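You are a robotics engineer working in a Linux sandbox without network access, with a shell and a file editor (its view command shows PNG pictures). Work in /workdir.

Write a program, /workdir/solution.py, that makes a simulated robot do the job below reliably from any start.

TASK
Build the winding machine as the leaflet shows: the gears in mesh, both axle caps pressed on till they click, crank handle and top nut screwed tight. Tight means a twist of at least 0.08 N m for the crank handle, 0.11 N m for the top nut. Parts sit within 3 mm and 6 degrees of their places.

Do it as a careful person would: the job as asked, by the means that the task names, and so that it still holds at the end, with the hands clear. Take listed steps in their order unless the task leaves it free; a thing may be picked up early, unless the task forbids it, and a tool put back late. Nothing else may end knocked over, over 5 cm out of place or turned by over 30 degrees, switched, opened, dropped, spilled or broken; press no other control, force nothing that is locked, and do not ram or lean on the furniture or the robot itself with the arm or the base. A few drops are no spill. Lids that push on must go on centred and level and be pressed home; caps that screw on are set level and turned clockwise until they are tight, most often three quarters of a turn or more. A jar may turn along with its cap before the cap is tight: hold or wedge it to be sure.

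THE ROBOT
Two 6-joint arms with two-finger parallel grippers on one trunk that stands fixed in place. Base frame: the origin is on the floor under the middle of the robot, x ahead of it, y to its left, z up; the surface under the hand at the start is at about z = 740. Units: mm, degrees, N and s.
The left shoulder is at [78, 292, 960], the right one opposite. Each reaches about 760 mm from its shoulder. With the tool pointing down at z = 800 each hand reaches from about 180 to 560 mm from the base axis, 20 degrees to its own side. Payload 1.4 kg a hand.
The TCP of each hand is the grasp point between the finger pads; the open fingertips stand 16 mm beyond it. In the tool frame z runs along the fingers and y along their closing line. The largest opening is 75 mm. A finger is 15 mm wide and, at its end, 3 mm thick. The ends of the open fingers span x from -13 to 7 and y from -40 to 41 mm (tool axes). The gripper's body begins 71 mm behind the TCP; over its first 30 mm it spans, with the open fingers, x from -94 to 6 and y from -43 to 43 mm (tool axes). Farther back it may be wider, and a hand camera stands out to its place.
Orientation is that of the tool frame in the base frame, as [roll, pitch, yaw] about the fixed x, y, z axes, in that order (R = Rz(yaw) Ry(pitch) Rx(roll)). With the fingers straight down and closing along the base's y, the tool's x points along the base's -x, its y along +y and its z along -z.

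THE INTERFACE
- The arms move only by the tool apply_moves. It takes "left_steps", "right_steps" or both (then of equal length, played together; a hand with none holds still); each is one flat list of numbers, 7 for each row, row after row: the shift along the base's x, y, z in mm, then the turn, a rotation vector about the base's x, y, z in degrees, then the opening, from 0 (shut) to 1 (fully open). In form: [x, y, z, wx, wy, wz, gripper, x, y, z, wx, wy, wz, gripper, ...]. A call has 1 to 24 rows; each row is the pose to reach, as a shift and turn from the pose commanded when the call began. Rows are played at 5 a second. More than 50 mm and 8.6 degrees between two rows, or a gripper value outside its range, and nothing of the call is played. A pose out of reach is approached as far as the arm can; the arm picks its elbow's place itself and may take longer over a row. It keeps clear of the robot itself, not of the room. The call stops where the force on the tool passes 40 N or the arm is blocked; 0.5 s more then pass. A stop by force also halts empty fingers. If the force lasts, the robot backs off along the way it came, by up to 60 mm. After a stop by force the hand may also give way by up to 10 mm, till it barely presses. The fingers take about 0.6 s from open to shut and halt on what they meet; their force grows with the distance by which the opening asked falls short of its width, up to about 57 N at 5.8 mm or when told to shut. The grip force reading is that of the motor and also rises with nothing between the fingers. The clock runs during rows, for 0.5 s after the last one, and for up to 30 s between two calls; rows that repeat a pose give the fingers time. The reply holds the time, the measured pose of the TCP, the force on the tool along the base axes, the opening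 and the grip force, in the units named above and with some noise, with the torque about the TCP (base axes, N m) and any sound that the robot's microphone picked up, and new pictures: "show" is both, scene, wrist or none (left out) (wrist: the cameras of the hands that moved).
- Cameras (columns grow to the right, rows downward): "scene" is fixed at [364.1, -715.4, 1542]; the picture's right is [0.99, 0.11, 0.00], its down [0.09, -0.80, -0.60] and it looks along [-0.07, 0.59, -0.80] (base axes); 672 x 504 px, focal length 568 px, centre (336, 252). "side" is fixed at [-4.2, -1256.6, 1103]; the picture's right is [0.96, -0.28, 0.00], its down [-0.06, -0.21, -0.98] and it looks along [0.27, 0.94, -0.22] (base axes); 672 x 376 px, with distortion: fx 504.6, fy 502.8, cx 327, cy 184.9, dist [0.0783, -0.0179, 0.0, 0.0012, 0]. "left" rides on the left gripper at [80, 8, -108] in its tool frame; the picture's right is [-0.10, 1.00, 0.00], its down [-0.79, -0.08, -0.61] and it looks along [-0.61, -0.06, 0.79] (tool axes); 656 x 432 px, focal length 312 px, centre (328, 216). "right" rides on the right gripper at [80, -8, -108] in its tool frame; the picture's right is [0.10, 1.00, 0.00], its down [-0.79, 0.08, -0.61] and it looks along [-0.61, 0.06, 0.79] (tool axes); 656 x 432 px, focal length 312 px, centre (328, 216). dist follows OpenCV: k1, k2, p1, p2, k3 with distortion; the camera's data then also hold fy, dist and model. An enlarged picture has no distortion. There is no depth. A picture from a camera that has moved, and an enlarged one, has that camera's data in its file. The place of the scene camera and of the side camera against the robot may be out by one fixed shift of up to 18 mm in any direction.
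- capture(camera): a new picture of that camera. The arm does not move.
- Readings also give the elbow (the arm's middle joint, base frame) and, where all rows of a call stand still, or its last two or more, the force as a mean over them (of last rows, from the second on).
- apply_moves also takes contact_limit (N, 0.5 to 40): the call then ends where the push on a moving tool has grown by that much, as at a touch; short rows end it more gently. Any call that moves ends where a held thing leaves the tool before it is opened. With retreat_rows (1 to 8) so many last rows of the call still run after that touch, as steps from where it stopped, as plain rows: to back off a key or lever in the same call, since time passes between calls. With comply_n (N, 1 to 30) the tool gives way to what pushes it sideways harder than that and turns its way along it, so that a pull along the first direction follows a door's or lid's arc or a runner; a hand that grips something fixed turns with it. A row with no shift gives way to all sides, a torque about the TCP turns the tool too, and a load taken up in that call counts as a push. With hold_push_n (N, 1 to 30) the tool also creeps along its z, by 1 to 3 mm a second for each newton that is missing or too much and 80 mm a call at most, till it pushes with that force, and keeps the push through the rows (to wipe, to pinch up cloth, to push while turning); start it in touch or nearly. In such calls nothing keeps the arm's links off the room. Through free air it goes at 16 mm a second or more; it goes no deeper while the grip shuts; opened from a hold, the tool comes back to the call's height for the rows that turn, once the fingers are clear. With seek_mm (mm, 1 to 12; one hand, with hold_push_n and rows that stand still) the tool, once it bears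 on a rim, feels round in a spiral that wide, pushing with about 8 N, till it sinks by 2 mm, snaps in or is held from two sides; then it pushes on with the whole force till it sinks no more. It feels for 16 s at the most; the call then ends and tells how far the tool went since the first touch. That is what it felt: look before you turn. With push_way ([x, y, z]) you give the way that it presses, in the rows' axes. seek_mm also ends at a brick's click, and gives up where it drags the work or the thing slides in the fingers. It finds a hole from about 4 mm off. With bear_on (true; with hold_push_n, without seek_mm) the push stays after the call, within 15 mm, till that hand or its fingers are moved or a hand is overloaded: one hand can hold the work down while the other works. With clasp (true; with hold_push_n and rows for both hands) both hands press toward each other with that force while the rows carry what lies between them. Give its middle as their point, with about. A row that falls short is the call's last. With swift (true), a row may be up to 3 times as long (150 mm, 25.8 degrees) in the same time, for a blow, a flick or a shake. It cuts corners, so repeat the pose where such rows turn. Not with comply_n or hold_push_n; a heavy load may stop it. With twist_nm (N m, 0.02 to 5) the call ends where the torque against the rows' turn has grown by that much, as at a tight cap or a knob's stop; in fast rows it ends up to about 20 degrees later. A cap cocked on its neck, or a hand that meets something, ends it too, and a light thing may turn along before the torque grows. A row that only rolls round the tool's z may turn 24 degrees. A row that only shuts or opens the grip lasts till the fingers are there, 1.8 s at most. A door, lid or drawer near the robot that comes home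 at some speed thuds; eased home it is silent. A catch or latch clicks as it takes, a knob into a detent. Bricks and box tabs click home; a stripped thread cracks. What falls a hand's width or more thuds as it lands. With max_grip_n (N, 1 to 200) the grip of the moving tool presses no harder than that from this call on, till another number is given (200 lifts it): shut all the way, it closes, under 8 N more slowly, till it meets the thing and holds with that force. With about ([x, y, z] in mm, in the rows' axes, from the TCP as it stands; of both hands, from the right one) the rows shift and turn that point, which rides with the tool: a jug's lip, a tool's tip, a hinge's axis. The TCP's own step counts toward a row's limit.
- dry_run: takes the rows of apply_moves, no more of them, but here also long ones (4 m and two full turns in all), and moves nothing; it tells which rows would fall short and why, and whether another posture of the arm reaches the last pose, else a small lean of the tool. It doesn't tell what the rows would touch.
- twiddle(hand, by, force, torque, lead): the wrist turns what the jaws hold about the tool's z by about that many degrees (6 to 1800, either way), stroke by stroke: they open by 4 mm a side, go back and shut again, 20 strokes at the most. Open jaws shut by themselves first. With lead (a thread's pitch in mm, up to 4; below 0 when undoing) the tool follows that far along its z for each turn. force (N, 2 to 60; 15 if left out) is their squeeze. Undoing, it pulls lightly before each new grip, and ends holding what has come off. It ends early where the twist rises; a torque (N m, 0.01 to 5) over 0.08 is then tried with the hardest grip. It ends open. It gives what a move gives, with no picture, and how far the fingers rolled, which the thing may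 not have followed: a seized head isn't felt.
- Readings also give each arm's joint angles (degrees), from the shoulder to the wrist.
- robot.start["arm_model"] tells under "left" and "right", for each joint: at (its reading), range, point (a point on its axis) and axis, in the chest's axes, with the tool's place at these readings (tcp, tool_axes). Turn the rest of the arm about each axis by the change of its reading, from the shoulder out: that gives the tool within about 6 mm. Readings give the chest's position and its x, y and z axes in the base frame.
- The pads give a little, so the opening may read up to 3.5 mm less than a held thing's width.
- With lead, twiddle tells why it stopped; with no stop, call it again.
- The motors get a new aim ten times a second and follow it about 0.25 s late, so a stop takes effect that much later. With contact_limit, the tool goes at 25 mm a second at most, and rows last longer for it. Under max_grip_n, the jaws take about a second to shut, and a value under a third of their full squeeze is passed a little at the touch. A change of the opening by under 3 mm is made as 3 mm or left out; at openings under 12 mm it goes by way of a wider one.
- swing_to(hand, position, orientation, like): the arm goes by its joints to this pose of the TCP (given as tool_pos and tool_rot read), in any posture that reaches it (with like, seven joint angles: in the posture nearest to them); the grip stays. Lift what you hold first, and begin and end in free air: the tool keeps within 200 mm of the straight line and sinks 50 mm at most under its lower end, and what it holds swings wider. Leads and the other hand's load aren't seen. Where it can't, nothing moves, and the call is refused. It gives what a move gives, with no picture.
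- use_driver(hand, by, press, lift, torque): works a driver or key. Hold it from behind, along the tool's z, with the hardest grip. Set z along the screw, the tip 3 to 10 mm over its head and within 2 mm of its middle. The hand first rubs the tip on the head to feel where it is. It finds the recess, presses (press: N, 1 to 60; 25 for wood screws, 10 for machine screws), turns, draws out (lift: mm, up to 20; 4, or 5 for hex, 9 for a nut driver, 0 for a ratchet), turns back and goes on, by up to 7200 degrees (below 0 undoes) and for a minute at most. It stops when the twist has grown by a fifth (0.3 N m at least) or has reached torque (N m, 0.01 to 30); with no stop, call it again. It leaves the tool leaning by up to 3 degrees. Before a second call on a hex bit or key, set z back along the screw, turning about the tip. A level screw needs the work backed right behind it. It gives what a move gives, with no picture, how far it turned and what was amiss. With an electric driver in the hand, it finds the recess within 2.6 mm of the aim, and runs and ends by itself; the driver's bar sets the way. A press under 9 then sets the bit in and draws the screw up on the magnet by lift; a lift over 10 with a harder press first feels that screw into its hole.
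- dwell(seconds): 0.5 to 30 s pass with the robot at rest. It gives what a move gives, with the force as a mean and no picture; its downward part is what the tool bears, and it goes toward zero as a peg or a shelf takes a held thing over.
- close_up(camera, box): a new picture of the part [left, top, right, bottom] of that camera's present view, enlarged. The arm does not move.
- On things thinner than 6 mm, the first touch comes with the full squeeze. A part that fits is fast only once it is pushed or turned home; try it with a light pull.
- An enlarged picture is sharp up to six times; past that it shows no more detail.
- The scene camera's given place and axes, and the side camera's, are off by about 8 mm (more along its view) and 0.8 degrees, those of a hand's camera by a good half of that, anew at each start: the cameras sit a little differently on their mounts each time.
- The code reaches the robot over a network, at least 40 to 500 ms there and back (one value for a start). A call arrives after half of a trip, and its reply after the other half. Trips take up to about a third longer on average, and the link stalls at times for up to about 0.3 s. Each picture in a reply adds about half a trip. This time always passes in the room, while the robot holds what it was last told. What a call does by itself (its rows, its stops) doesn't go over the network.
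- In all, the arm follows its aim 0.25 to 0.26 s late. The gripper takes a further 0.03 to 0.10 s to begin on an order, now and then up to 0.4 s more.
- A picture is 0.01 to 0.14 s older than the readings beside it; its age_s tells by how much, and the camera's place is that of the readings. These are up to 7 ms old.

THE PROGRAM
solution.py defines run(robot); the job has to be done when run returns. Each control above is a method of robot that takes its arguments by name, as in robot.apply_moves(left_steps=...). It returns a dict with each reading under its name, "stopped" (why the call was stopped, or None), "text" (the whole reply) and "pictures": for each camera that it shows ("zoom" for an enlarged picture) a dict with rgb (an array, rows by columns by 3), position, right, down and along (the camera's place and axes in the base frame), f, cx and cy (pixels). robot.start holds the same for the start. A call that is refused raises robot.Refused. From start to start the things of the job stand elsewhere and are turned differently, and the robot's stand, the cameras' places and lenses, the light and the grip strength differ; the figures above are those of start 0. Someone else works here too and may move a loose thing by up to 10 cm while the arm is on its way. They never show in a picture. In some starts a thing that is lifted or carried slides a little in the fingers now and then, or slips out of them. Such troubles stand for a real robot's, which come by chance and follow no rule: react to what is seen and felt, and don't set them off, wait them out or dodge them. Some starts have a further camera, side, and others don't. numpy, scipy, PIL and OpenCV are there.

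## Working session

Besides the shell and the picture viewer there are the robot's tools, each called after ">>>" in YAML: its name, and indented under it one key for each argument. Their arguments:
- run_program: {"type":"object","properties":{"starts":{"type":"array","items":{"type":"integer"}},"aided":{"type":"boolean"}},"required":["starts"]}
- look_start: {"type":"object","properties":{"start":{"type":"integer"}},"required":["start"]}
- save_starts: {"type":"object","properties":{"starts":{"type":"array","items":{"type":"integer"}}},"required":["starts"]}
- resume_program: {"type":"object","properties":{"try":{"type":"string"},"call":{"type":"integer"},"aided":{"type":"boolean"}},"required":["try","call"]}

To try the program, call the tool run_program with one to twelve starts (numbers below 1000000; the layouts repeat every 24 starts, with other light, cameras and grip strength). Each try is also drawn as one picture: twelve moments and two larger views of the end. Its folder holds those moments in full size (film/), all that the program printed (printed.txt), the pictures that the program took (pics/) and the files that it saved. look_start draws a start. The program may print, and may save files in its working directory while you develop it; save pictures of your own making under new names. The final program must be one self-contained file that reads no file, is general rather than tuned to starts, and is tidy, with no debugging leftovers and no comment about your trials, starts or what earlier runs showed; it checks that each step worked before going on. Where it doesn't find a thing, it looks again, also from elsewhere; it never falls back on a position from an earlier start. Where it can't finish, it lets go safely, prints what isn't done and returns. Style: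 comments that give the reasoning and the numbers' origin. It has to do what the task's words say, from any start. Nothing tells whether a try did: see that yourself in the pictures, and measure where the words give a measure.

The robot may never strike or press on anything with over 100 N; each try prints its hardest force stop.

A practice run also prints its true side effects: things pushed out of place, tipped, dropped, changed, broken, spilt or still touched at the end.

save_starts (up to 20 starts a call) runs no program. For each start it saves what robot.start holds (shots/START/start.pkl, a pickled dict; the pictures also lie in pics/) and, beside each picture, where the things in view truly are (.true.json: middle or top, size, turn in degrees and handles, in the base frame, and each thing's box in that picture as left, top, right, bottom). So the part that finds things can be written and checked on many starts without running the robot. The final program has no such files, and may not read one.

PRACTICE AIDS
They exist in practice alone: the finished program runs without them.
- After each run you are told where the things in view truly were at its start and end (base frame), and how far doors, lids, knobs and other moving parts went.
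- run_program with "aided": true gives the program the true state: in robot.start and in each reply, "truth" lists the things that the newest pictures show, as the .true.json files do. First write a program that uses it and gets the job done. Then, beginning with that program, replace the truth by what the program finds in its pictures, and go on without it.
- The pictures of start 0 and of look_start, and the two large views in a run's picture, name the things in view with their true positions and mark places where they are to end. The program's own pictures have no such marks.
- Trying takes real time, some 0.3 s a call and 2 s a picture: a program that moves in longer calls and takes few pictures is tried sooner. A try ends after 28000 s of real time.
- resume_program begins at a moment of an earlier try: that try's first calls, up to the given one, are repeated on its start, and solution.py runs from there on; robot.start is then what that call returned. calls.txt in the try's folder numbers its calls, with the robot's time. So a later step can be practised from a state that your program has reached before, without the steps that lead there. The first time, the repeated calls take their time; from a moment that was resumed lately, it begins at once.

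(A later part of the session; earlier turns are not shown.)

```bash
cd /workdir; cat src/f_plan.py src/g_sight.py
```

```text
from e_parts import *

# ---------------------------------------------------------------- room for the hand, grasps and ways

YAWS = np.arange(0, 360, 10)
OPEN = 14.0  # the fingers open this much wider than the part
# What dry_run refuses: a box round the robot's platform (middle, half sizes), and a radius round shoulders and mast.
PLATFORM, POST = np.array([[0, 0, 820], [182, 458, 38]]), 80.0


def hand_corners(gap):
    y = gap / 2
    P = [(6, y, 15.5), (-5, y, 15.5), (6, y + 3, 15.5), (-5, y + 3, 15.5), (-16, y + 4, 1.6), (-42, y + 9, -21),
         (-68, y + 17, -39), (7, y + 9, -21), (-95, y + 22, -50), (7, y + 22, -50), (-95, 50, -85), (7, 50, -85),
         (-75, 30, -200), (-15, 30, -200), (45, 12, -113), (87, 16, -100), (104, 16, -117), (99, 16, -105), (87, 16, -134)]
    return np.vstack([P, np.array(P) * [1, -1, 1]])


class Scene:
    """What the hand and its load have to keep clear of, as far as it is known now."""

    def __init__(self, things, leaflet, skip=()):
        things = [t for t in things if t.known and t not in skip and not isinstance(t.parent, Arm)]
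        self.slabs = [(inv(t.pose), t.shape.hi[:2] + 2, SLABS[t.shape]) for t in things if t.shape in SLABS]
        skins = [(t, t.shape.skin()) for t in things]
        self.points = np.vstack([apply(t.pose, P[P[:, 2] > SLABS.get(t.shape, -2) + 1]) for t, P in skins]
                                + [np.zeros((1, 3))])
        self.leaflet = leaflet

    def ground(self, P):
        z = np.full(P.shape[:-1], TABLE)
        for back, half, height in self.slabs:
            z[np.all(np.abs(apply(back, P)[..., :2]) < half, -1)] = TABLE + height
        return z

    def headroom(self, Ts, gap):
        """How far each pose keeps the hand over table, boards and base, and off the leaflet and the robot."""
        P = np.einsum("nij,kj->nki", Ts[:, :3, :3], hand_corners(gap)) + Ts[:, None, :3, 3]
        x, y, z = P[..., 0], P[..., 1], P[..., 2]
        robot = np.minimum((np.abs(P - PLATFORM[0]) - PLATFORM[1]).max(-1), np.hypot(x - 60, np.abs(y) - 300) - POST)
        robot = np.minimum(robot, np.hypot(x, y) - POST)
        free = np.minimum(z - self.ground(P), robot)
        if self.leaflet is not None:
            P = apply(inv(self.leaflet), P)
            free = np.minimum(free, np.clip(np.abs(P[..., 1]) - 230, 0, 80) - P[..., 0] - 8)
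        return free.min(1)

    def lifted(self, Ts, gap):
        """The poses raised by up to 3.5 mm where the fingertips would come too near the table."""
        Ts = Ts.copy()
        Ts[:, 2, 3] += np.clip(2.5 - self.headroom(Ts, gap), 0, 3.5)
        return Ts

    def distance(self, T, gap, load=None):
        """From the nearest thing; load is (shape, pose in the hand) and counts as its enclosing cylinder."""
        P = self.points
        P = P[(np.abs(P[:, :2] - T[:2, 3]).max(1) < 190) & (P[:, 2] > T[2, 3] - (60 if load is None else 130))]
        P = apply(inv(T), P)
        free = hand_distance(P, gap).min(initial=40.0)
        if load is not None:
            shape, local = load
            P, low = apply(inv(local), P), apply(T @ local, shape.corners[::5])
            out = np.c_[np.hypot(P[:, 0], P[:, 1]) - shape.hi[:2].max(), np.abs(P[:, 2] - shape.mid[2]) - shape.mid[2]]
            free = min(free, out.max(1).min(initial=40.0), (low[:, 2] - self.ground(low)).min())
        return free


def grasp(floor, yaw, lean):
    """The tool's pose in a part's frame, with the fingertips' lowest corner at this height."""
    slant = np.radians(min(abs(lean), 45))
    return tool([0, 0, floor + 6.5 * np.cos(slant) + 6 * np.sin(slant)], yaw, lean) @ pose(
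        -PAD - UP * 2 * (abs(lean) > 40))


class Options:
    """Tool poses to choose from, each of which has to be in reach and clear at every one of the rises (mm
    straight up). Costs count 'a little worse': tight room, joints near their ends, a twisted wrist."""

    def __init__(self, scene, arm, Ts, gap, rises=(0,), extra=0.0):
        self.scene, self.Ts, self.gap, self.rises, self.costs = scene, Ts, gap, rises, {}
        room = scene.headroom(raised(Ts, min(rises)), gap)
        low, high = arm.solve(raised(Ts, min(rises))), arm.solve(raised(Ts, max(rises)))
        joints = np.minimum(leeway(low), leeway(high))
        self.rough = (extra + (np.maximum(25 - joints, 0) / 10) ** 2 + (low[:, 5] / 90) ** 2
                      + np.maximum(3 - room, 0) + np.where((joints < 5) | (room < 1.5), np.inf, 0))

    def cost(self, i):
        """Adds what takes long to reckon: the nearness of other things."""
        if i not in self.costs:
            free = 40.0 if np.isfinite(self.rough[i]) else 0.0
            for mm in self.rises:
                if free > 1.5:
                    free = min(free, self.scene.distance(raised(self.Ts[i], mm), self.gap))
            self.costs[i] = self.rough[i] + (max(10 - free, 0) / 4) ** 2 if free > 1.5 else np.inf
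        return self.costs[i]

    def worst(self, i, window):
        """Where the poses go round an axis in the steps of YAWS: the worst within these steps of the i-th."""
        return max(self.cost((i + k) % len(self.Ts)) for k in window)

    def bound(self, window):
        return np.max([np.roll(self.rough, -k) for k in window], 0)

    def best(self, window=(0,), extra=0.0):
        """The least cost and its pose, or None."""
        extra = np.broadcast_to(extra, len(self.Ts))
        cost, i = cheapest(self.bound(window) + extra, lambda i: self.worst(i, window) + extra[i])
        return cost, None if i is None else self.Ts[i]


def cheapest(rough, cost, limit=np.inf):
    """The least cost under the limit and its index (or None), given a lower bound for each."""
    best = None
    for i in np.argsort(rough, axis=None):
        if rough.flat[i] >= limit:
            break
        if cost(i) < limit:
            limit, best = cost(i), i
    return limit, best


def skeleton(hand, q):
    """Points along the middle of the forearm, wrist and hand."""
    T, points, _ = links(hand, q)
    return np.vstack([np.linspace(points[2], points[3], 6), points[4],
                      apply(T, [(-44, 0, -135), (-70, 0, -70), (-15, 0, -70), (0, 0, 0), (80, 0, -115)])])


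def apart(hand, q, other):
    """How far this arm keeps from the other one, taking each to be 100 mm thick."""
    return np.linalg.norm(skeleton(hand, q)[:, None] - skeleton(other.hand, other.q), axis=2).min() - 100


def find_way(scene, arm, other, goal, gap, load=None):
    """Joint angles to pass through on the way to goal: straight if that is clear, else over a higher pose."""

    def room(q):
        T = arm.true_pose(q) if q is arm.q or q is goal else shift @ fk(arm.hand, q + bend)
        return min(scene.distance(T, gap, load), scene.headroom(T[None], gap)[0], apart(arm.hand, q, other))

    def clear(a, b):
        n = int(np.linalg.norm((b - a) * [9, 8, 6, 4, 3, 2]) / 12) + 2
        for t in sorted(np.linspace(0, 1, n)[1:-1], key=lambda t: abs(t - 0.5)):
            q = a + t * (b - a)
            # Near its ends the way may be as tight as they are; elsewhere fast moves stray by up to 15 mm.
            want = min([22.0] + [r - 3 + 0.25 * np.linalg.norm((q - end) * [9, 8, 6, 4, 3, 2]) for end, r in ends])
            if room(q) < want:
                return False
        return True

    shift, bend = pose(arm.errors[24:]), arm.error_terms(goal) @ arm.errors[:24]
    ends = [(q, room(q)) for q in (arm.q, goal)]
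    if clear(arm.q, goal):
        return [goal]
    random = np.random.default_rng(0)

    def higher(q, mm):
        up = ik(arm.hand, raised(fk(arm.hand, q), mm))
        return up if leeway(up) > 3 else q - [0, mm / 8, 0, 0, 0, 0]

    ways = [[higher((arm.q + goal) / 2, mm)] for mm in (40, 80, 130)]
    ways += [[higher(arm.q, mm), higher(goal, mm)] for mm in (30, 60, 100, 150, 200)]
    ways += [[higher(q, random.uniform(20, 200)) + random.normal(0, 8, 6) for q in (arm.q, goal)] for _ in range(60)]
    for way in ways:
        stops = [arm.q, *way, goal]
        if leeway(np.array(way)).min() > 3 and all(map(clear, stops, stops[1:])):
            return stops[1:]
    raise Trouble(f"there is no clear way for the {arm.hand} arm")


def pinches(shape, G, width):
    """Whether this grasp meets the part with the pads alone, which give by about 1.5 mm each."""
    skin = apply(inv(G), shape.skin())
    return hand_distance(skin, width + OPEN).min() > 1.2 and hand_distance(skin, width).min() > -1.5


@functools.cache
def grasps(shape, grip, lean):
    """The grasps (in the part's frame) at this lean from its axis, one for each of YAWS, and which of them fit."""
    floor, width, flats = grip
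    G = np.array([grasp(floor, yaw, lean) for yaw in YAWS])
    return G, pinches(shape, G[flats[0] // 10 if flats else 0], width) & np.isin(YAWS, flats or YAWS)


@functools.cache
def side_grips(shape):
    """For each of the part's HOLDS, the grasps from all sides and from below that fit, and the width."""
    grips = []
    for height, width, flats in HOLDS.get(shape, ()):
        G = np.array([[tool([0, 0, height], yaw, lean) @ pose(-PAD) for yaw in flats or YAWS]
                      for lean in range(30, 331, 10)])
        grips.append((np.vstack([row for row in G if pinches(shape, row[0], width)]), width))
    return grips


def lengthwise(shape):
    """Grasps of a round part by its two ends, and its length."""
    foot, top = shape.solids[0].z[[0, -1]]
    return np.array([spin(yaw) @ pose(UP * (foot + top) / 2, rot([side, 0, 0])) @ pose(-PAD)
                     for yaw in YAWS for side in (90, -90)]), top - foot


def opening(G, width):
    """How wide the fingers open for a grasp; more where they meet the part's axis at a slant."""
    return min(width + OPEN + 30 * abs(G[2, 1]), 75)


def askew(Ts):
    """Fingers that close along a slope reach the part one before the other, and one of them is low."""
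    return (Ts[:, 2, 1] / 0.26) ** 2


def grasp_options(scene, arm, shape, T, grip, lean, rises):
    G, fits = grasps(shape, grip, lean)
    return Options(scene, arm, T @ G, grip[1] + OPEN, rises, np.where(fits, askew(T @ G), np.inf))
from f_plan import *

# ---------------------------------------------------------------- following known things with the hands' cameras

FOUND = 0.42  # share of a shape's edges that a picture must show; fits in a wrong place stay near 0.25
Match = collections.namedtuple("Match", "score edges pose lesson")  # the pose is in the camera's frame


class Sight:
    def __init__(self, robot):
        self.robot, self.belief = robot, Belief()
        self.arms = {hand: Arm(robot, hand, self.belief) for hand in SIDE}
        self.things = {name: Thing(self.belief, name, shape) for name, shape in KIT.items()}
        self.base, self.leaflet, self.random = self.things["base"], None, np.random.default_rng(0)
        lens = robot.start["pictures"]["left"]
        self.focal, self.frame = lens["f"], np.array(lens["rgb"].shape[1::-1], float)

    def scene(self, *skip):
        return Scene(self.things.values(), self.leaflet, skip)

    def zoom(self, arm, points, margin=6.0):
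        """A picture enlarged as far as it still shows these points with a margin in mm."""
        P = apply(inv(arm.camera.pose), points)
        P[:, 2] = np.maximum(P[:, 2], 30)
        u, border = self.frame / 2 + self.focal * P[:, :2] / P[:, 2:], margin * self.focal / P[:, 2].mean()
        lo, hi = np.clip(u.min(0) - border, 0, self.frame), np.clip(u.max(0) + border, 0, self.frame)
        half = np.clip(((hi - lo) / self.frame).max(), 1 / 6, 1) * self.frame / 2
        mid = np.clip((lo + hi) / 2, half, self.frame - half)
        return arm.picture(np.clip(np.r_[mid - half, mid + half], 0, np.tile(self.frame, 2)))

    def hiders(self, arm, thing):
        """What may stand between this arm's camera and the thing, with poses in the camera's frame."""
        if thing is arm.fingers:
            return []
        back = inv(arm.camera.pose)
        others = [a.fingers for a in self.arms.values()] + list(self.things.values())
        # Only the yarn guide stands in something; else a board that is known a little too high would hide edges.
        others = [o for o in others if SLABS.get(o.shape) != 6 or thing.shape is GUIDE]
        return [(o.shape, back @ o.pose) for o in others if o.known and o is not thing]

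    def match(self, arm, pic, thing):
        """Fits the thing from where it is expected and, the more it is in doubt, from more places around."""
        T0, J, S = thing.seen_from(arm.camera)
        shape, others = thing.shape, self.hiders(arm, thing)
        mid, axis = apply(T0, shape.mid), T0[:3, 2]
        level = np.eye(3) - np.outer(axis, axis) * (shape.period == 0)
        doubt = (np.sqrt(np.linalg.eigvalsh(S[:3, :3])[-1])
                 + np.radians(np.sqrt(np.linalg.eigvalsh(level @ S[3:, 3:] @ level)[-1])) * shape.radius * 0.6)
        random, root = np.random.default_rng(0), np.linalg.cholesky(S)
        starts = [T0] + [nudge(T0, root @ random.normal(size=6), mid) for _ in range(int(min(doubt / 1.2, 14)))]
        if shape.period and axis @ S[3:, 3:] @ axis > (shape.period / 5) ** 2:
            starts += [T0 @ spin(shape.period * share) for share in np.arange(-2, 4) / 6 if share]
        coarse = [mm for mm in (12, 7, 4, 2.5) if mm < max(2.6, 3.5 * doubt)]
        fits = sorted((fit(shape, T, pic, T0, S, others, coarse) for T in starts), key=lambda f: -f[1] * min(f[3], 40))
        T, score, C, count = max((fit(shape, f[0], pic, T0, S, others, (1.5, 0.8, 0.5)) for f in fits[:2]),
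                                 key=lambda f: f[1] * min(f[3], 40))
        if thing is self.base:
            # Its long sides fit as well a little farther along; what stands on it does not.
            score = min(score, 2 * self.fittings(arm, pic, thing, T) - 0.5)
        return Match(score * min(count / 40, 1), count, T, (J, S, gap6(T, T0, shape.mid), C))

    def fittings(self, arm, pic, slab, T):
        """The share that shows of the edges of what stands on a slab, at this pose in the camera's frame:
        about 0.75 if the pose is right and 0.3 if not. Gear teeth are left out, since they may have turned."""
        parts = [(t.shape, T @ t.local) for t in self.things.values() if t.parent is slab]
        hands = [(t.shape, inv(arm.camera.pose) @ t.pose) for a in self.arms.values() for t in (a.fingers, a.held) if t]
        fits = [fit(shape, P, pic, P, spread(0.7, 0.2), [(slab.shape, T)] + hands + [p for p in parts if p[1] is not P], (1.5, 0.8))
                for shape, P in [(Shape(*slab.shape.solids[1:]), T)] + parts if shape not in (LARGE, IDLER)]
        return np.average([f[1] for f in fits] + [0.5], weights=[min(f[3], 60) * f[1] for f in fits] + [5])

    def measure(self, arm, pic, thing, moved=None):
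        """Learns from the picture where the thing is, and tells whether it was there. With moved (a
        covariance) it also tries whether the thing has shifted by about that much since it was last seen."""
        found = self.match(arm, pic, thing)
        if moved is not None and not (thing is self.base and found.score > 0.75):
            thing.loosen(moved)
            again = self.match(arm, pic, thing)
            if again.score > max(found.score + 0.05 * (1 + (thing is self.base)), FOUND):
                found = again
            else:
                thing.loosen(-moved)
        # A held part is sought only where it should be; seen edge-on, it shows few of its edges.
        seen = found.score > (0.33 if thing is arm.held else FOUND)
        if seen:
            self.belief.learn(*found.lesson)
            if thing.parent is None and thing.shape not in SLABS:
                self.settle(thing)
        return seen

    def settle(self, part):
        """A loose part touches what it rests on, which tells its height better than its size in a picture."""
        P = apply(part.pose, np.vstack([part.shape.corners, [0, 0, 0]]))
        ground = self.scene(part).ground(P + 0.3 * (P - part.mid))
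        low = P[P[:, 2].argmin()]
        if np.ptp(ground) == 0 and abs(ground[0] - low[2]) < 8:
            J = part.slopes(low)[2:3]
            prior = J @ self.belief.P @ J.T
            share = prior[0] / (prior[0] + 1.0 ** 2)
            self.belief.learn(J, prior, share * (ground[0] - low[2]), prior * (1 - share))

    def look(self, arm, thing, moved=None, points=None):
        margin = 6 + 2 * np.sqrt(thing.seen_from(arm.camera)[2][:2, :2].trace())
        pic = self.zoom(arm, apply(thing.pose, thing.shape.corners) if points is None else points, margin)
        return self.measure(arm, pic, thing, moved)
```

```bash
cd /workdir; cat src/h_hands.py
```

```text
from g_sight import *

# ---------------------------------------------------------------- going, taking, fitting and letting go

SLID = spread((2.5, 1, 2.5), (3, 7, 4))  # how far a part may have slid in the fingers, in the tool's axes
SHOVED = spread((6, 6, 0.01), (0.01, 0.01, 3))  # how far the base may have been shifted unnoticed
NUDGED = spread((6, 6, 2), (5, 5, 10))  # the same for a loose part
OVER_FINGERS = np.array([0, -0.28, 0.96])  # a camera's line of sight that passes well over the fingertips


class Lost(Trouble):
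    """A thing is not where it was last seen."""

    def __init__(self, thing):
        super().__init__(f"the {thing.name} is not where it was")
        self.thing = thing


class Hands(Sight):
    def other(self, arm):
        return self.arms["left" if arm.hand == "right" else "right"]

    def go(self, arm, T):
        if not arm.synced:
            arm.sync()
        arm.watching = None
        goal, load = arm.joints_for(T), arm.held and (arm.held.shape, arm.held.local)
        for q in find_way(self.scene(), arm, self.other(arm), goal, arm.gap, load):
            arm.travel(q)

    def park(self, arm):
        rest = tool([270, 400 * SIDE[arm.hand], 970])
        if np.linalg.norm(arm.pose[:3, 3] - rest[:3, 3]) > 40:
            self.go(arm, rest)

    def view(self, arm, point, distance, yaw=None, lean=10, past=(), across=None):
        """Goes where the camera has the point well over the fingertips, near this yaw and lean if it can.
        It looks past these things, and across this direction."""
        yaws, leans = (a.ravel() for a in np.meshgrid(YAWS[::2], np.arange(-10, 81, 15)))
        Ts = np.array([tool([0, 0, 0], *angles) for angles in zip(yaws, leans)])
        C = Ts @ arm.mount
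        rays = C[:, :3, :3] @ OVER_FINGERS
        Ts[:, :3, 3] = point - C[:, :3, 3] - rays * distance
        yaw = heading(arm.pose[:3, 1]) - 90 if yaw is None else yaw
        scene = self.scene()
        extra = (wrap(yaws - yaw) / 25) ** 2 + ((leans - lean) / 12) ** 2 + np.maximum(40 - scene.headroom(Ts, 75), 0)
        extra += [0 if apart(arm.hand, q, self.other(arm)) > 35 else np.inf for q in arm.solve(Ts)]
        for thing in past:
            back = inv(thing.pose)
            extra += 30 * thing.shape.hides(apply(back, point - rays * distance), apply(back, point))
        if across is not None:
            extra += 30 * (rays @ unit(across)) ** 4
        best = Options(scene, arm, Ts, 75, (-15, 10), extra).best()[1]
        try:
            if best is not None:
                self.go(arm, best)
        except Trouble:
            return False
        return best is not None

    def watch(self, arm, point, target):
        """Has the other hand's camera join in each check, from another side: one camera tells depth poorly."""
        other = self.other(arm)
        past = [t for t in self.things.values() if t.known and t not in (arm.held, target, self.base)]
        hand = Thing(None, "hand", Fingers())
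        hand.local, hand.shape.gap = pose(point + 20 * UP - arm.held.pose[:3, 3]) @ arm.pose, arm.gap
        if self.view(other, point, 300, -70 * SIDE[other.hand], 25, past + [hand], point - arm.camera.pose[:3, 3]):
            other.watching = target

    def see(self, arm, thing, moved, points=None):
        if not self.look(arm, thing, moved, points):
            raise Lost(thing)

    def base_around(self, near):
        """The base's axles and the edges around this point of it."""
        corners = apply(self.base.pose, BASE.corners)
        close = (np.linalg.norm((corners - near)[:, :2], axis=1) < 80) & (corners[:, 2] < near[2] + 30)
        return corners[close & (corners[:, 2] > TABLE + 10)]

    def see_base(self, arm, near):
        self.see(arm, self.base, SHOVED, self.base_around(near))

    # -- taking and letting go

    def take(self, arm, part, G, width):
        """Takes the part with this grasp, looking at it anew on the way down."""
        planned = part.pose @ G
        self.park(self.other(arm))
        arm.grip(opening(G, width) + 12)
        self.go(arm, raised(planned, 35))
        self.see(arm, part, NUDGED)
        if not part.shape.period:
            G = spin(twist(inv(part.pose) @ planned @ inv(G))) @ G
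        if np.abs(gap6(part.pose @ G, planned, PAD) * [1, 1, 1, 1, 1, 0.4]).max() > 6:
            return False
        arm.line(raised(part.pose @ G, 18), about=PAD)
        arm.grip(opening(G, width))
        self.see(arm, part, NUDGED)
        arm.line(arm.dipped(part.pose @ G, -3, PAD), pace=7, about=PAD)
        self.see(arm, part, NUDGED)
        arm.trim(part.pose @ G, PAD, 0.7)
        arm.dip(gap6(arm.pose, part.pose @ G, PAD)[2], PAD)
        self.clasp(arm, part, width)
        arm.rise(self.engaged(part) + 8, 5)
        arm.rise(25, 12)
        self.see(arm, part, SLID)
        return True

    def engaged(self, part):
        """How deep the part's foot is on an axle or in a socket."""
        P, foot = self.scene(part).points, part.pose[:3, 3]
        near = np.linalg.norm((P - foot)[:, :2], axis=1) < (20 if part.shape is GUIDE else 4.5)
        return P[near, 2].max(initial=foot[2]) - foot[2]

    def clasp(self, arm, part, width, newtons=45.0):
        before = arm.gap
        arm.grip(0, newtons)
        # The pads give by up to 3.5 mm.
        gap = arm.gap
        if not -4.5 < gap - width < 3:
            arm.grip(before)
            raise Trouble(f"the fingers closed to {gap:.0f} mm on the {part.name}")
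        # Closing pads bring a part to their middle and lay its axis flat between them.
        local = inv(arm.pose) @ part.pose
        part.hand_to(arm, spread((0.7, 0.5, 0.6), (1.5, 2, 1.5)))
        pinch, flat = apply(local, part.shape.mid), np.zeros(3)
        if abs(local[1, 2]) < 0.8:
            pinch = pinch + local[:3, 2] * ((PAD - pinch) @ local[:3, 2])
            flat = rvec(tip_onto(local[:3, 2], local[:3, 2] * [1, 0, 1]))
        part.local, arm.held = nudge(local, np.r_[0, -pinch[1], 0, flat], pinch), part

    def let_go(self, arm, parent):
        part = arm.held
        arm.grip(arm.gap + OPEN + 2)
        part.hand_to(parent, spread(0.6, 1.5))
        arm.held = None
        arm.strain()

    # -- fitting

    def fitted(self, arm, seat, period=0, near=None, guided=False):
        """The tool's pose that has the held part on the seat, turned as little as its fit allows. A part
        pivots easily between the pads, so once an axle guides it the hand need not lean after it."""
        local, now = arm.held.local, inv(seat) @ (arm.pose if near is None else near)
        if guided:
            upright = tip_onto(local[:3, 2] * [1, 0, 1], now[2, :3] * [1, 0, 1])
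            local = nudge(local, np.r_[0, 0, 0, rvec(upright)], PAD)
        yaw = twist(now @ local)
        return seat @ spin(period * round(yaw / period) if period else yaw) @ inv(local)

    def offset(self, part, seat):
        """The part's foot in the seat's frame."""
        return (inv(seat) @ part.pose)[:3, 3]

    def check(self, arm, seat, touched=True):
        """Looks at the held part and at the base; contact may have bent the arm and rocked the base."""
        if touched:
            arm.strain(0.2)
            arm.held.loosen(spread(0.2, (0.5, 1.5, 0.7)))
            self.base.loosen(spread((0.25, 0.25, 0.01), (0.01, 0.01, 0.15)))
        part, other, seen = arm.held, self.other(arm), False
        self.see(arm, part, SLID)
        around = self.base_around(apply(seat, [0, 0, self.offset(part, seat)[2]]))
        if other.watching:
            # That camera has not moved, so its pictures hold the base still and show what the work does.
            pic = self.zoom(other, np.vstack([apply(part.pose, part.shape.corners), around]))
            seen = self.measure(other, pic, self.base) or self.look(other, self.base, SHOVED)
            if other.watching is not self.base:
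                other.watching.loosen(spread(0.05, (0.2, 0.2, 0.3 + 1.5 * touched)))
                self.measure(other, pic, other.watching)
            self.measure(other, pic, part)
        pic = self.zoom(arm, around, 8)
        if not (self.measure(arm, pic, self.base, None if seen else SHOVED) or seen):
            raise Lost(self.base)
        if other.watching not in (None, self.base):
            self.measure(arm, pic, other.watching)

    def enter(self, arm, seat, height, depth, period=0, near=None):
        """Takes the held part's foot straight down through a roomy opening at this height over the seat.
        seat is a function, since each picture betters what is known of it."""
        part = arm.held
        for attempt in range(3):
            for rise in (12, 4):
                arm.line(raised(self.fitted(arm, seat(), period, near), height + rise), rise, part.local[:3, 3])
                self.check(arm, seat(), attempt > 0 and rise > 4)
            level = raised(self.fitted(arm, seat(), period, near), self.offset(part, seat())[2])
            arm.trim(level, part.local[:3, 3], 0.4, rolling=period > 0)
            if self.lower(arm, seat, height - depth, period, 2.5, False) < height - 1.5:
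                return
        raise Trouble(f"the {part.name} does not go on")

    def ease(self, arm, seat, height, period=0, hover=2.5, guided=True, seek=True):
        """The same for a tight opening, from just over it: aims with the wrist and dips by the shoulder.
        If that fails twice and the work stands firm, the robot feels for the opening."""
        part = arm.held
        for attempt in range(5):
            over = self.offset(part, seat())[2] - height
            if over < -1.6:
                return
            if attempt == 2 and seek:
                arm.press(8, seek_mm=3)
                arm.sync()
            else:
                if attempt or not 0.7 < over < hover + 2:
                    goal = raised(self.fitted(arm, seat(), period, guided=guided), height)
                    arm.line(arm.dipped(goal, -hover, part.local[:3, 3]), 2.5, part.local[:3, 3], free=not attempt)
                    self.check(arm, seat(), guided or attempt > 0)
                goal = raised(self.fitted(arm, seat(), period, guided=guided), height)
                arm.trim(goal, part.local[:3, 3], 0.22, rolling=period > 0)
                arm.dip(self.offset(part, seat())[2] - height + 3.5, part.local[:3, 3])
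            self.check(arm, seat())
        if self.offset(part, seat())[2] > height - 1.6:
            raise Trouble(f"the {part.name} does not go on")

    def lower(self, arm, seat, height, period=0, pace=6.0, guided=True):
        """Slides the held part down and tells how high over the seat it then is."""
        arm.line(raised(self.fitted(arm, seat(), period, guided=guided), height), pace, PAD, free=False)
        self.check(arm, seat())
        return self.offset(arm.held, seat())[2]

    def leave(self, arm, seat, rise):
        """Lets the part slide the rest of its way, and tells how high over its seat it stays."""
        part, other = arm.held, self.other(arm)
        where = inv(seat()) @ part.pose
        self.let_go(arm, self.base)
        arm.rise(rise)
        height = self.height(other if other.watching else arm, part, seat, heading(where[:3, 0]), where[2, 3])
        self.park(other)
        return height

    def height(self, arm, part, seat, yaw, up_to):
        """Finds a part that rests on its axle somewhere between its seat and this height."""
        self.see_base(arm, seat()[:3, 3])
        pic = self.zoom(arm, np.vstack([apply(raised(seat(), z), part.shape.corners) for z in (0, up_to)]))
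        tries = []
        for z in np.arange(0, max(up_to, 0) + 3, 4):
            part.put(inv(self.base.pose) @ raised(seat(), z) @ spin(yaw), spread((0.3, 0.3, 1.5), (1, 1, 4)), self.base)
            tries.append((self.match(arm, pic, part).score, part.local))
        part.local = max(tries, key=lambda t: t[0])[1]
        if not self.measure(arm, pic, part):
            raise Lost(part)
        return self.offset(part, seat())[2]
```

```bash
cd /workdir; cat src/k_job.py src/l_run.py
```

```text
from j_carry import *

# ---------------------------------------------------------------- the leaflet's steps

TEETH = {SPINDLE: 12, IDLER: 16, LARGE: 36}
WASHER = DECK + 2  # the gears rest on washers
HOME = 2.0  # a part seen no higher than this over its seat is home; the task allows 3 mm
TURNED = spread((2, 2, 1), 0.2)  # how far a stroke may shift what it turns


def quarters(yaw):
    return np.where(yaw % 90, np.inf, 0)


class Steps(Carry):
    def on_base(self, x, z):
        return lambda: self.base.pose @ pose([x, 0, z])

    def on_spindle(self, z):
        return lambda: self.things["spindle gear"].pose @ pose([0, 0, z])

    def meshing(self, shape, x, mate):
        """The seat that is turned so that a tooth faces a gap of the mate, which lies toward -x."""
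        def place():
            yaw = heading((inv(self.base.pose) @ mate.pose)[:3, 0])
            return self.on_base(x, WASHER)() @ spin(180 - (TEETH[mate.shape] * yaw + 180) / TEETH[shape])

        def awkward(yaw):
            """The crank's insert should end up well away from the spindle and within a hand's easy reach."""
            turn = np.radians(yaw)[..., None]
            P = apply(place(), CRANK * (np.cos(turn) * [1, 0, 0] + np.sin(turn) * [0, 1, 0]))
            stack = np.linalg.norm(P - self.on_base(TALL_X, WASHER)()[:3, 3], axis=-1)
            reach = np.hypot(P[..., 0] - 60, np.abs(P[..., 1]) - 300)
            return sum((np.maximum(excess, 0) / 15) ** 2 for excess in (145 - stack, reach - 440, 320 - P[..., 0]))

        return Seat(place, (0, 20, 50), awkward if shape is LARGE else np.zeros_like, (-1, 0, 1))

    # -- parts that slide on; the heights are those of the openings over each seat

    def put_spindle(self, arm, seat):
        there = self.bring(arm, seat, 145)
        self.enter(arm, seat, 127.5, 6.5, near=there)
        self.ease(arm, seat, 118)
        self.lower(arm, seat, 4)
        self.leave(arm, seat, 85)

    def put_gear(self, arm, seat):
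        part, pitch = arm.held, 360 / TEETH[arm.held.shape]
        mate = self.things["idler gear" if part.shape is LARGE else "spindle gear"]
        self.bring(arm, seat, 52)
        self.check(arm, seat(), False)
        self.enter(arm, seat, 31.5, 6.5, pitch)
        self.ease(arm, seat, 22)
        for miss in (0, 0.3, -0.3):
            def turned():
                return seat() @ spin(miss * pitch)

            self.lower(arm, turned, 13, pitch, pace=3)
            self.look(arm, mate, spread(0.1, (0.3, 0.3, 4)))
            arm.trim(raised(self.fitted(arm, turned(), pitch, guided=True), 12), part.local[:3, 3], 0.3, rolling=True)
            if self.lower(arm, turned, 0, pitch, pace=3) < 6:
                break
        self.leave(arm, seat, 40)

    def put_plate(self, arm, seat):
        self.bring(arm, seat, 105)
        self.check(arm, seat(), False)
        self.enter(arm, seat, 27.4, 7, 90)
        self.lower(arm, seat, 5, 90, pace=4)
        self.leave(arm, seat, 85)

    def show_underside(self, arm):
        """Brings both hands where the other one's camera faces the held part's foot, 225 mm away."""
        part, other, scene = arm.held, self.other(arm), self.scene()
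        ray, eye = other.mount[:3, :3] @ OVER_FINGERS, other.mount[:3, 3]
        facing = pose(R=tip_onto(ray, UP)) @ pose(-eye - 225 * ray)
        views = np.array([spin(side) @ pose(R=rot([tilt, 0, 0])) @ spin(roll) @ facing
                          for tilt in (10, 25) for side in YAWS[::6] for roll in YAWS[::3]])
        Ts = pose([0, 50 * SIDE[arm.hand], 30]) @ self.midair(arm)[:500]
        shows = Options(scene, arm, Ts, 75, (-30,), 3 * (1 + Ts[:, 2, 2]))
        looks = Options(scene, other, ((Ts @ part.local)[:, None] @ views).reshape(-1, 4, 4), 75, (-30,))

        def cost(n):
            i = n // len(views)
            a, b = skeleton(arm.hand, arm.solve(Ts[i])), skeleton(other.hand, other.solve(looks.Ts[n]))
            return shows.cost(i) + looks.cost(n) if np.linalg.norm(a[:, None] - b, axis=2).min() > 105 else np.inf

        n = cheapest(np.repeat(shows.rough, len(views)) + looks.rough, cost)[1]
        if n is None:
            raise Trouble(f"the underside of the {part.name} can't be shown in this grasp")
        self.go(arm, Ts[n // len(views)])
        self.see(arm, part, SLID)
        self.go(other, looks.Ts[n])

    def read_recess(self, arm):
        """The core is round outside; how its square recess is turned shows only from below."""
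        part, other = arm.held, self.other(arm)
        self.show_underside(arm)
        pic, local, tries = self.zoom(other, apply(part.pose, CORE.corners), 15), part.local, []
        for yaw in range(0, 90, 10):
            part.put(local @ spin(yaw), spread(0.5, 4), arm)
            tries.append((self.match(other, pic, part).score, part.local))
        print('recess', np.round([t[0] for t in tries], 2))
        score, part.local = max(tries, key=lambda t: t[0])
        if score < min(t[0] for t in tries) + 0.05 or not self.measure(other, pic, part):
            raise Trouble("the core's recess is not to be seen")
        self.park(other)

    def put_core(self, arm, seat):
        self.read_recess(arm)
        self.bring(arm, Seat(seat, seat.rises, quarters, carrier=seat.carrier), 88)
        self.check(arm, seat(), False)
        self.enter(arm, seat, 71.2, 12, 90)
        self.enter(arm, seat, 11.4, 6, 90)
        self.lower(arm, seat, 0, 90, pace=3)
        self.leave(arm, seat, 45)

    def put_guide(self, arm, seat):
        self.bring(arm, seat, 35)
        self.check(arm, seat(), False)
        self.enter(arm, seat, 15, 7, 180)
        # Where the hand reaches across the spindle, it lets the guide slide the rest of the way.
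        if self.scene().distance(self.fitted(arm, seat(), 180), arm.gap + OPEN) > 3:
            self.lower(arm, seat, -1, 180, pace=3)
        self.leave(arm, seat, 50)

    # -- caps

    def hover(self, arm, seat, height):
        arm.line(raised(self.fitted(arm, seat()), height), about=PAD)
        self.check(arm, seat(), False)

    def snap(self, arm, point):
        """Presses ever harder, short of the robot's 40 N stop, and tells whether a click was heard."""
        q = arm.q
        with contextlib.suppress(Stopped):
            for newtons in (10, 18, 24, 31):
                if not arm.clicked:
                    arm.push(q, point, newtons)
                    print('push', newtons, arm.reply[arm.hand + '_force'], arm.clicked)
        arm.sync(q)
        return arm.clicked

    def put_cap(self, arm, seat):
        part, arm.clicked = arm.held, False
        self.bring(arm, seat, 35)
        self.hover(arm, seat, 18)
        self.ease(arm, seat, 8.5, guided=False)
        arm.dip(self.offset(part, seat())[2] + 1, part.local[:3, 3])
        arm.grip(0)
        # A leaning hand would need its weak wrist for the push.
        if arm.clicked or angle(arm.pose[:3, 2], -UP) < 28 and self.snap(arm, part.local[:3, 3]):
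            self.fast.add(part)
        self.leave(arm, seat, 35)

    def press_cap(self, part, seat):
        """A cap that slid in the fingers before it clicked is pressed home with their shut tips."""
        tip, scene, found = np.array([1.0, 0, 15]), self.scene(part), []
        Ts = np.array([tool(apply(part.pose, [0, 0, 13.6]), yaw, lean) @ pose(-tip) for yaw in YAWS for lean in (0, 12, 24)])
        for arm in self.arms.values():
            found.append((*Options(scene, arm, Ts, 0, (-3, 35), np.tile([0, 1, 3], 36)).best(), arm))
        _, T, arm = min(found, key=lambda f: f[0])
        if T is None:
            raise Trouble(f"no hand has room to press the {part.name}")
        T, arm.clicked = inv(part.pose) @ T, False
        self.park(self.other(arm))
        self.go(arm, raised(part.pose @ T, 35))
        self.see_base(arm, part.mid)
        arm.grip(0)
        arm.line(arm.dipped(part.pose @ T, -4, tip), 7, tip)
        arm.trim(part.pose @ T, tip, 0.7)
        arm.dip(gap6(arm.pose, part.pose @ T, tip)[2] + 1.5, tip)
        clicked = self.snap(arm, tip)
        arm.rise(35)
        arm.grip(45)
        if self.height(arm, part, seat, 0, 8) < 0.5 or clicked:
            self.fast.add(part)

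    # -- threads

    def lifts(self, arm):
        """A light pull: tells whether the held part comes up with it."""
        low = arm.pose[2, 3]
        arm.line(raised(arm.pose, 7), 3, free=False)
        print('rose', arm.pose[2, 3] - low)
        if arm.pose[2, 3] - low > 3.5:
            return True
        arm.line(raised(arm.pose, low - arm.pose[2, 3]), 3, free=False)
        return False

    def start_thread(self, arm, seat, height):
        """Sets the held part on its thread and turns it until a light pull no longer lifts it."""
        part = arm.held
        for _ in range(4):
            self.hover(arm, seat, height + 9)
            goal = raised(self.fitted(arm, seat()), height)
            arm.line(arm.dipped(goal, -3, part.local[:3, 3]), 3, part.local[:3, 3])
            self.check(arm, seat(), False)
            arm.trim(raised(self.fitted(arm, seat()), height), part.local[:3, 3], 0.22)
            arm.dip(self.offset(part, seat())[2] - height + 4, part.local[:3, 3])
            self.check(arm, seat())
            start = raised(self.fitted(arm, seat()), self.offset(part, seat())[2] - 3)
            arm.turn(seat(), inv(seat()) @ start, 0, -40, free=False, relax=False)
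            if not self.lifts(arm):
                self.check(arm, seat())
                self.leave(arm, seat, 35)
                return
            arm.rise(10)
            arm.turn(seat(), inv(seat()) @ arm.pose, 0, 40)
        raise Trouble(f"the {part.name} does not take its thread")

    def put_nut(self, arm, seat):
        self.bring(arm, seat, 40)
        self.start_thread(arm, seat, 10.5)

    def see_gear(self, gear):
        """The gears may have turned since they were put on."""
        past = [self.things[name] for name in ("yarn plate", "winding core")] * (gear.shape is LARGE)
        for arm in sorted(self.arms.values(), key=lambda a: -gear.mid[1] * SIDE[a.hand]):
            self.park(self.other(arm))
            if self.view(arm, gear.mid, 260, -30 * SIDE[arm.hand], 0, past):
                self.see(arm, self.base, SHOVED)
                gear.loosen(spread(0, (0, 0, gear.shape.period / 3)))
                pic = self.zoom(arm, apply(gear.pose, gear.shape.corners))
                if self.measure(arm, pic, gear) and (gear.shape is not LARGE or self.find_insert(arm, pic, gear)):
                    return
        raise Trouble(f"the turn of the {gear.name} is not to be seen")

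    def put_handle(self, arm, seat):
        self.bring(arm, seat, 40)
        self.start_thread(arm, seat, 8)

    def surround(self, part):
        """Puts an open hand at the start of the best clockwise stroke that has room; gives arm, grasp and degrees."""
        part.local = pose(part.local[:3, 3])
        scene, grip, best = self.scene(part), GRIPS[part.shape][0], (0,)
        for lean in (0, 15, -15, 25, 35, -30):
            for arm in self.arms.values():
                options = grasp_options(scene, arm, part.shape, part.pose, grip, lean, (-6, 5, 35))
                for i, n in ((i, n) for i in range(36) for n in range(4, 17, 2)):
                    worth = n * (1 - abs(lean) / 70)
                    if worth > best[0]:
                        worth /= 1 + options.worst(i, range(-n, 1)) / 12
                    if worth > best[0]:
                        best = worth, arm, inv(part.pose) @ options.Ts[i], 10 * n
        if not best[0]:
            raise Trouble(f"no hand has room to turn the {part.name}")
        _, arm, G, span = best
        print('stroke', arm.hand, span, angle(G[:3, 2], -UP))
        self.park(self.other(arm))
        arm.grip(grip[1] + OPEN + 6)
        self.go(arm, raised(part.pose @ G, 35))
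        self.see_base(arm, part.mid)
        self.see(arm, part, 9 * TURNED)
        arm.line(raised(part.pose @ G, 12), about=PAD)
        self.see(arm, part, TURNED)
        arm.line(part.pose @ G, 5, PAD)
        return arm, G, span

    def tighten_nut(self, part, seat):
        """The nut runs 6.5 turns of 1 mm. Once it is home the pads slip on it, and squeezing with 35 N they
        slip at about 0.27 N m, over twice what is asked. So it is tight when further strokes don't lower it."""
        arm, G, span = self.surround(part)
        heights, back = [], int(np.ceil(400 / span))
        while self.turned[part] < 12 * 360:
            part.loosen(spread((0, 0, 0.8), 0))
            self.base.loosen(spread((0.5, 0.5, 0), (0, 0, 0.3)))
            self.see(arm, part, TURNED)
            heights.append(self.offset(part, seat())[2])
            print('turned', self.turned[part], f'{heights[-1]:.2f}', arm.reply[arm.hand + '_wrist_torque'])
            if (self.turned[part] > 7.5 * 360 and heights[-1] < HOME and len(heights) > back
                    and heights[-1 - back] - heights[-1] < 0.5):
                self.fast.add(part)
                break
            axis = pose(part.pose[:3, 3], self.base.pose[:3, :3])
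            arm.grip(0, 35)
            arm.turn(axis, G, 0, -span, free=False)
            self.turned[part] += span
            arm.grip(arm.gap + OPEN + 2)
            arm.turn(axis, G, -span, 0)
        arm.rise(35)

    def wind(self, arm, part, G, span):
        """One stroke on the handle; tells whether it was a whole one. The gear turns freely, so all the twist
        on the handle comes back as a sideways pull on the hand, with the crank as its lever. The handle is
        tight when the wrist's bend shows 0.1 N m, or when the pull drags the base, which takes over 3 N (0.11 N m)."""
        axle, axis = self.on_base(LARGE_X, DECK), pose(part.pose[:3, 3], self.base.pose[:3, :3])
        before, end, torque = axle()[:3, 3], 0, 0.0
        arm.grip(0, 40)
        while end < span:
            step = min(20 if torque < 0.045 else 10, span - end)
            arm.turn(axis, G, -end, -end - step, free=False, relax=False)
            end, self.turned[part] = end + step, self.turned[part] + step
            pads = apply(arm.pose, PAD)
            torque = np.cross(arm.pull(axis @ spin(-end) @ G, PAD), pads - axle()[:3, 3])[2] / 1000
            if torque > 0.045:
                self.look(arm, self.base, SHOVED, self.base_around(pads))
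            drag, slid = (pads - axis[:3, 3]) * [1, 1, 0], np.linalg.norm(axle()[:3, 3] - before)
            print('wind', self.turned[part], f'{torque:.3f} {np.linalg.norm(drag):.1f} {slid:.1f}', arm.reply[arm.hand + '_wrist_torque'][2], self.robot.truth['base']['centre'][:2])
            if torque > 0.1 or slid > 7 or np.linalg.norm(drag) > 22:
                if self.turned[part] > 2.5 * 360 and torque > 0.045:
                    self.fast.add(part)
                break
        arm.send([arm.command(arm.q)])
        arm.grip(arm.gap + OPEN + 2)
        part.local = inv(self.base.pose) @ pose(drag) @ axis
        return end == span and part not in self.fast

    def tighten_handle(self, part, seat):
        """The handle runs about four turns. Where it has taken the gear along, the stroke is planned anew."""
        while part not in self.fast and self.turned[part] < 9 * 360:
            arm, G, span = self.surround(part)
            planned = part.mid
            while self.turned[part] < 9 * 360:
                part.loosen(spread(1, 0))
                self.see(arm, part, TURNED)
                if not self.wind(arm, part, G, span) or np.linalg.norm((part.mid - planned)[:2]) > 5:
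                    break
                arm.turn(part.pose, G, -span, 0)
            arm.rise(45)
from k_job import *

# ---------------------------------------------------------------- the whole job, and what to do when a step fails


class Job(Steps):
    def __init__(self, robot):
        super().__init__(robot)
        self.fast, self.turned = set(), collections.Counter()
        spindle, idler, large = (self.things[name + " gear"] for name in ("spindle", "idler", "large"))
        screwing = dict(window=(0, -2, -4))
        # In the leaflet's order: part, seat, how it is put there, and how it is made fast.
        self.steps = [
            ("spindle gear", Seat(self.on_base(TALL_X, WASHER), (5, 40, 80, 145)), self.put_spindle, None),
            ("idler gear", self.meshing(IDLER, IDLER_X, spindle), self.put_gear, None),
            ("large gear", self.meshing(LARGE, LARGE_X, idler), self.put_gear, None),
            ("first cap", Seat(self.on_base(IDLER_X, DECK + 24.5), (0, 15, 35)), self.put_cap, self.press_cap),
            ("second cap", Seat(self.on_base(LARGE_X, DECK + 24.5), (0, 15, 35)), self.put_cap, self.press_cap),
            ("yarn plate", Seat(self.on_spindle(40.3), (6, 40, 105), quarters, carrier=spindle), self.put_plate, None),
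            ("winding core", Seat(self.on_spindle(56.3), (0, 40, 88), window=(-5, -2, 0, 2, 5), carrier=spindle), self.put_core, None),
            ("top nut", Seat(self.on_base(TALL_X, DECK + 118), (5, 20, 40), **screwing), self.put_nut, self.tighten_nut),
            ("crank handle", Seat(lambda: pose(apply(large.pose, [CRANK, 0, 2]), self.base.pose[:3, :3]), (4, 20, 40),
                                  carrier=large, **screwing), self.put_handle, self.tighten_handle),
            ("yarn guide", Seat(self.on_base(SOCKET_X, DECK - 15), (7, 20, 35),
                                lambda yaw: np.where(yaw % 180, np.inf, 0)), self.put_guide, None)]

    def holder(self):
        return next((arm for arm in self.arms.values() if arm.held), None)

    def free_hands(self, seat):
        """Gets both hands out of whatever they touch. A part that is fast is left on, a loose one lifted off."""
        for arm in self.arms.values():
            part, arm.watching = arm.held, None
            arm.sync()
            if part and part.parent is not arm:
                arm.held = None
            elif part and arm.gap < 8:
                part.hand_to(None, spread(0, 0))
                arm.held, part.known = None, False
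        for arm in sorted(self.arms.values(), key=lambda a: a.held is not None):
            part = arm.held
            if part and self.engaged(part) > 0 and not self.lifts(arm):
                self.leave(arm, seat, self.engaged(part) + 30)
            elif part:
                arm.rise(self.engaged(part) + 30)
            else:
                arm.grip(min(max(arm.gap, 30) + OPEN, 75))
                arm.line(backed(arm.pose, 12), 6, free=False) if arm.pose[2, 2] > -0.5 else None
                arm.rise(np.clip(ABOVE_ALL - arm.pose[2, 3], 10, 80))

    def recover(self, part, seat, regrip):
        self.free_hands(seat)
        holder = self.holder()
        if holder and not any(self.look(holder, part, doubt) for doubt in (SLID, 9 * SLID)):
            regrip = True
        arm = self.other(holder) if holder else self.arms["left" if self.base.mid[1] > 0 else "right"]
        self.find_slab(arm, self.base, *self.base.pose[:2, 3])
        if holder:
            self.park(arm)
            if regrip:
                self.set_down(holder, seat)
        elif part.parent is self.base:
            self.view(arm, part.mid, 260)
            try:
                self.height(arm, part, seat, heading((inv(seat()) @ part.pose)[:3, 0]), self.offset(part, seat())[2] + 4)
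            except Lost:
                part.hand_to(None, spread(0, 0))
                part.known = False

    def prepare(self):
        for _ in range(3):
            try:
                return self.survey()
            except (Trouble, self.robot.Refused) as trouble:
                print(f"While looking round: {trouble}.")
                self.free_hands(None)
        raise Trouble("the table could not be surveyed")

    def build(self, name, seat, put, fasten):
        part = self.things[name]

        def placed():
            return part.parent is self.base and (fasten or self.offset(part, seat())[2] < HOME)

        for attempt in range(6):
            try:
                self.wary = attempt > 0
                if attempt:
                    self.recover(part, seat, attempt % 2 == 0)
                if seat.carrier and not placed() and not self.holder():
                    self.see_gear(seat.carrier)
                if not placed():
                    put(self.holder() or self.obtain(part, seat), seat)
                if fasten and part not in self.fast:
                    fasten(part, seat)
                if placed() and (not fasten or part in self.fast):
                    return
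                print(f"The {name} is not home yet.")
            except (Trouble, self.robot.Refused) as trouble:
                print(f"At the {name}: {trouble}.")
        raise Trouble(f"the {name} could not be fitted")

    def retire(self, seat):
        """Leaves both hands empty and clear. With a seat, the step there was broken off."""
        if seat:
            with contextlib.suppress(Trouble, self.robot.Refused):
                self.free_hands(seat)
        for arm in self.arms.values():
            for _ in range(3):
                with contextlib.suppress(Trouble, self.robot.Refused):
                    if arm.held:
                        self.set_down(arm, seat)
                    self.park(arm)
                    break


def run(robot):
    job = Job(robot)
    left = list(job.steps)
    try:
        job.prepare()
        while left:
            job.build(*left[0])
            left.pop(0)
    except (Trouble, robot.Refused) as trouble:
        print(f"Giving up, since {trouble}. Not done: {', '.join(step[0] for step in left)}.")
    job.retire(left[0][1] if left else None)
    if not left:
        print("The winding machine is built.")
```

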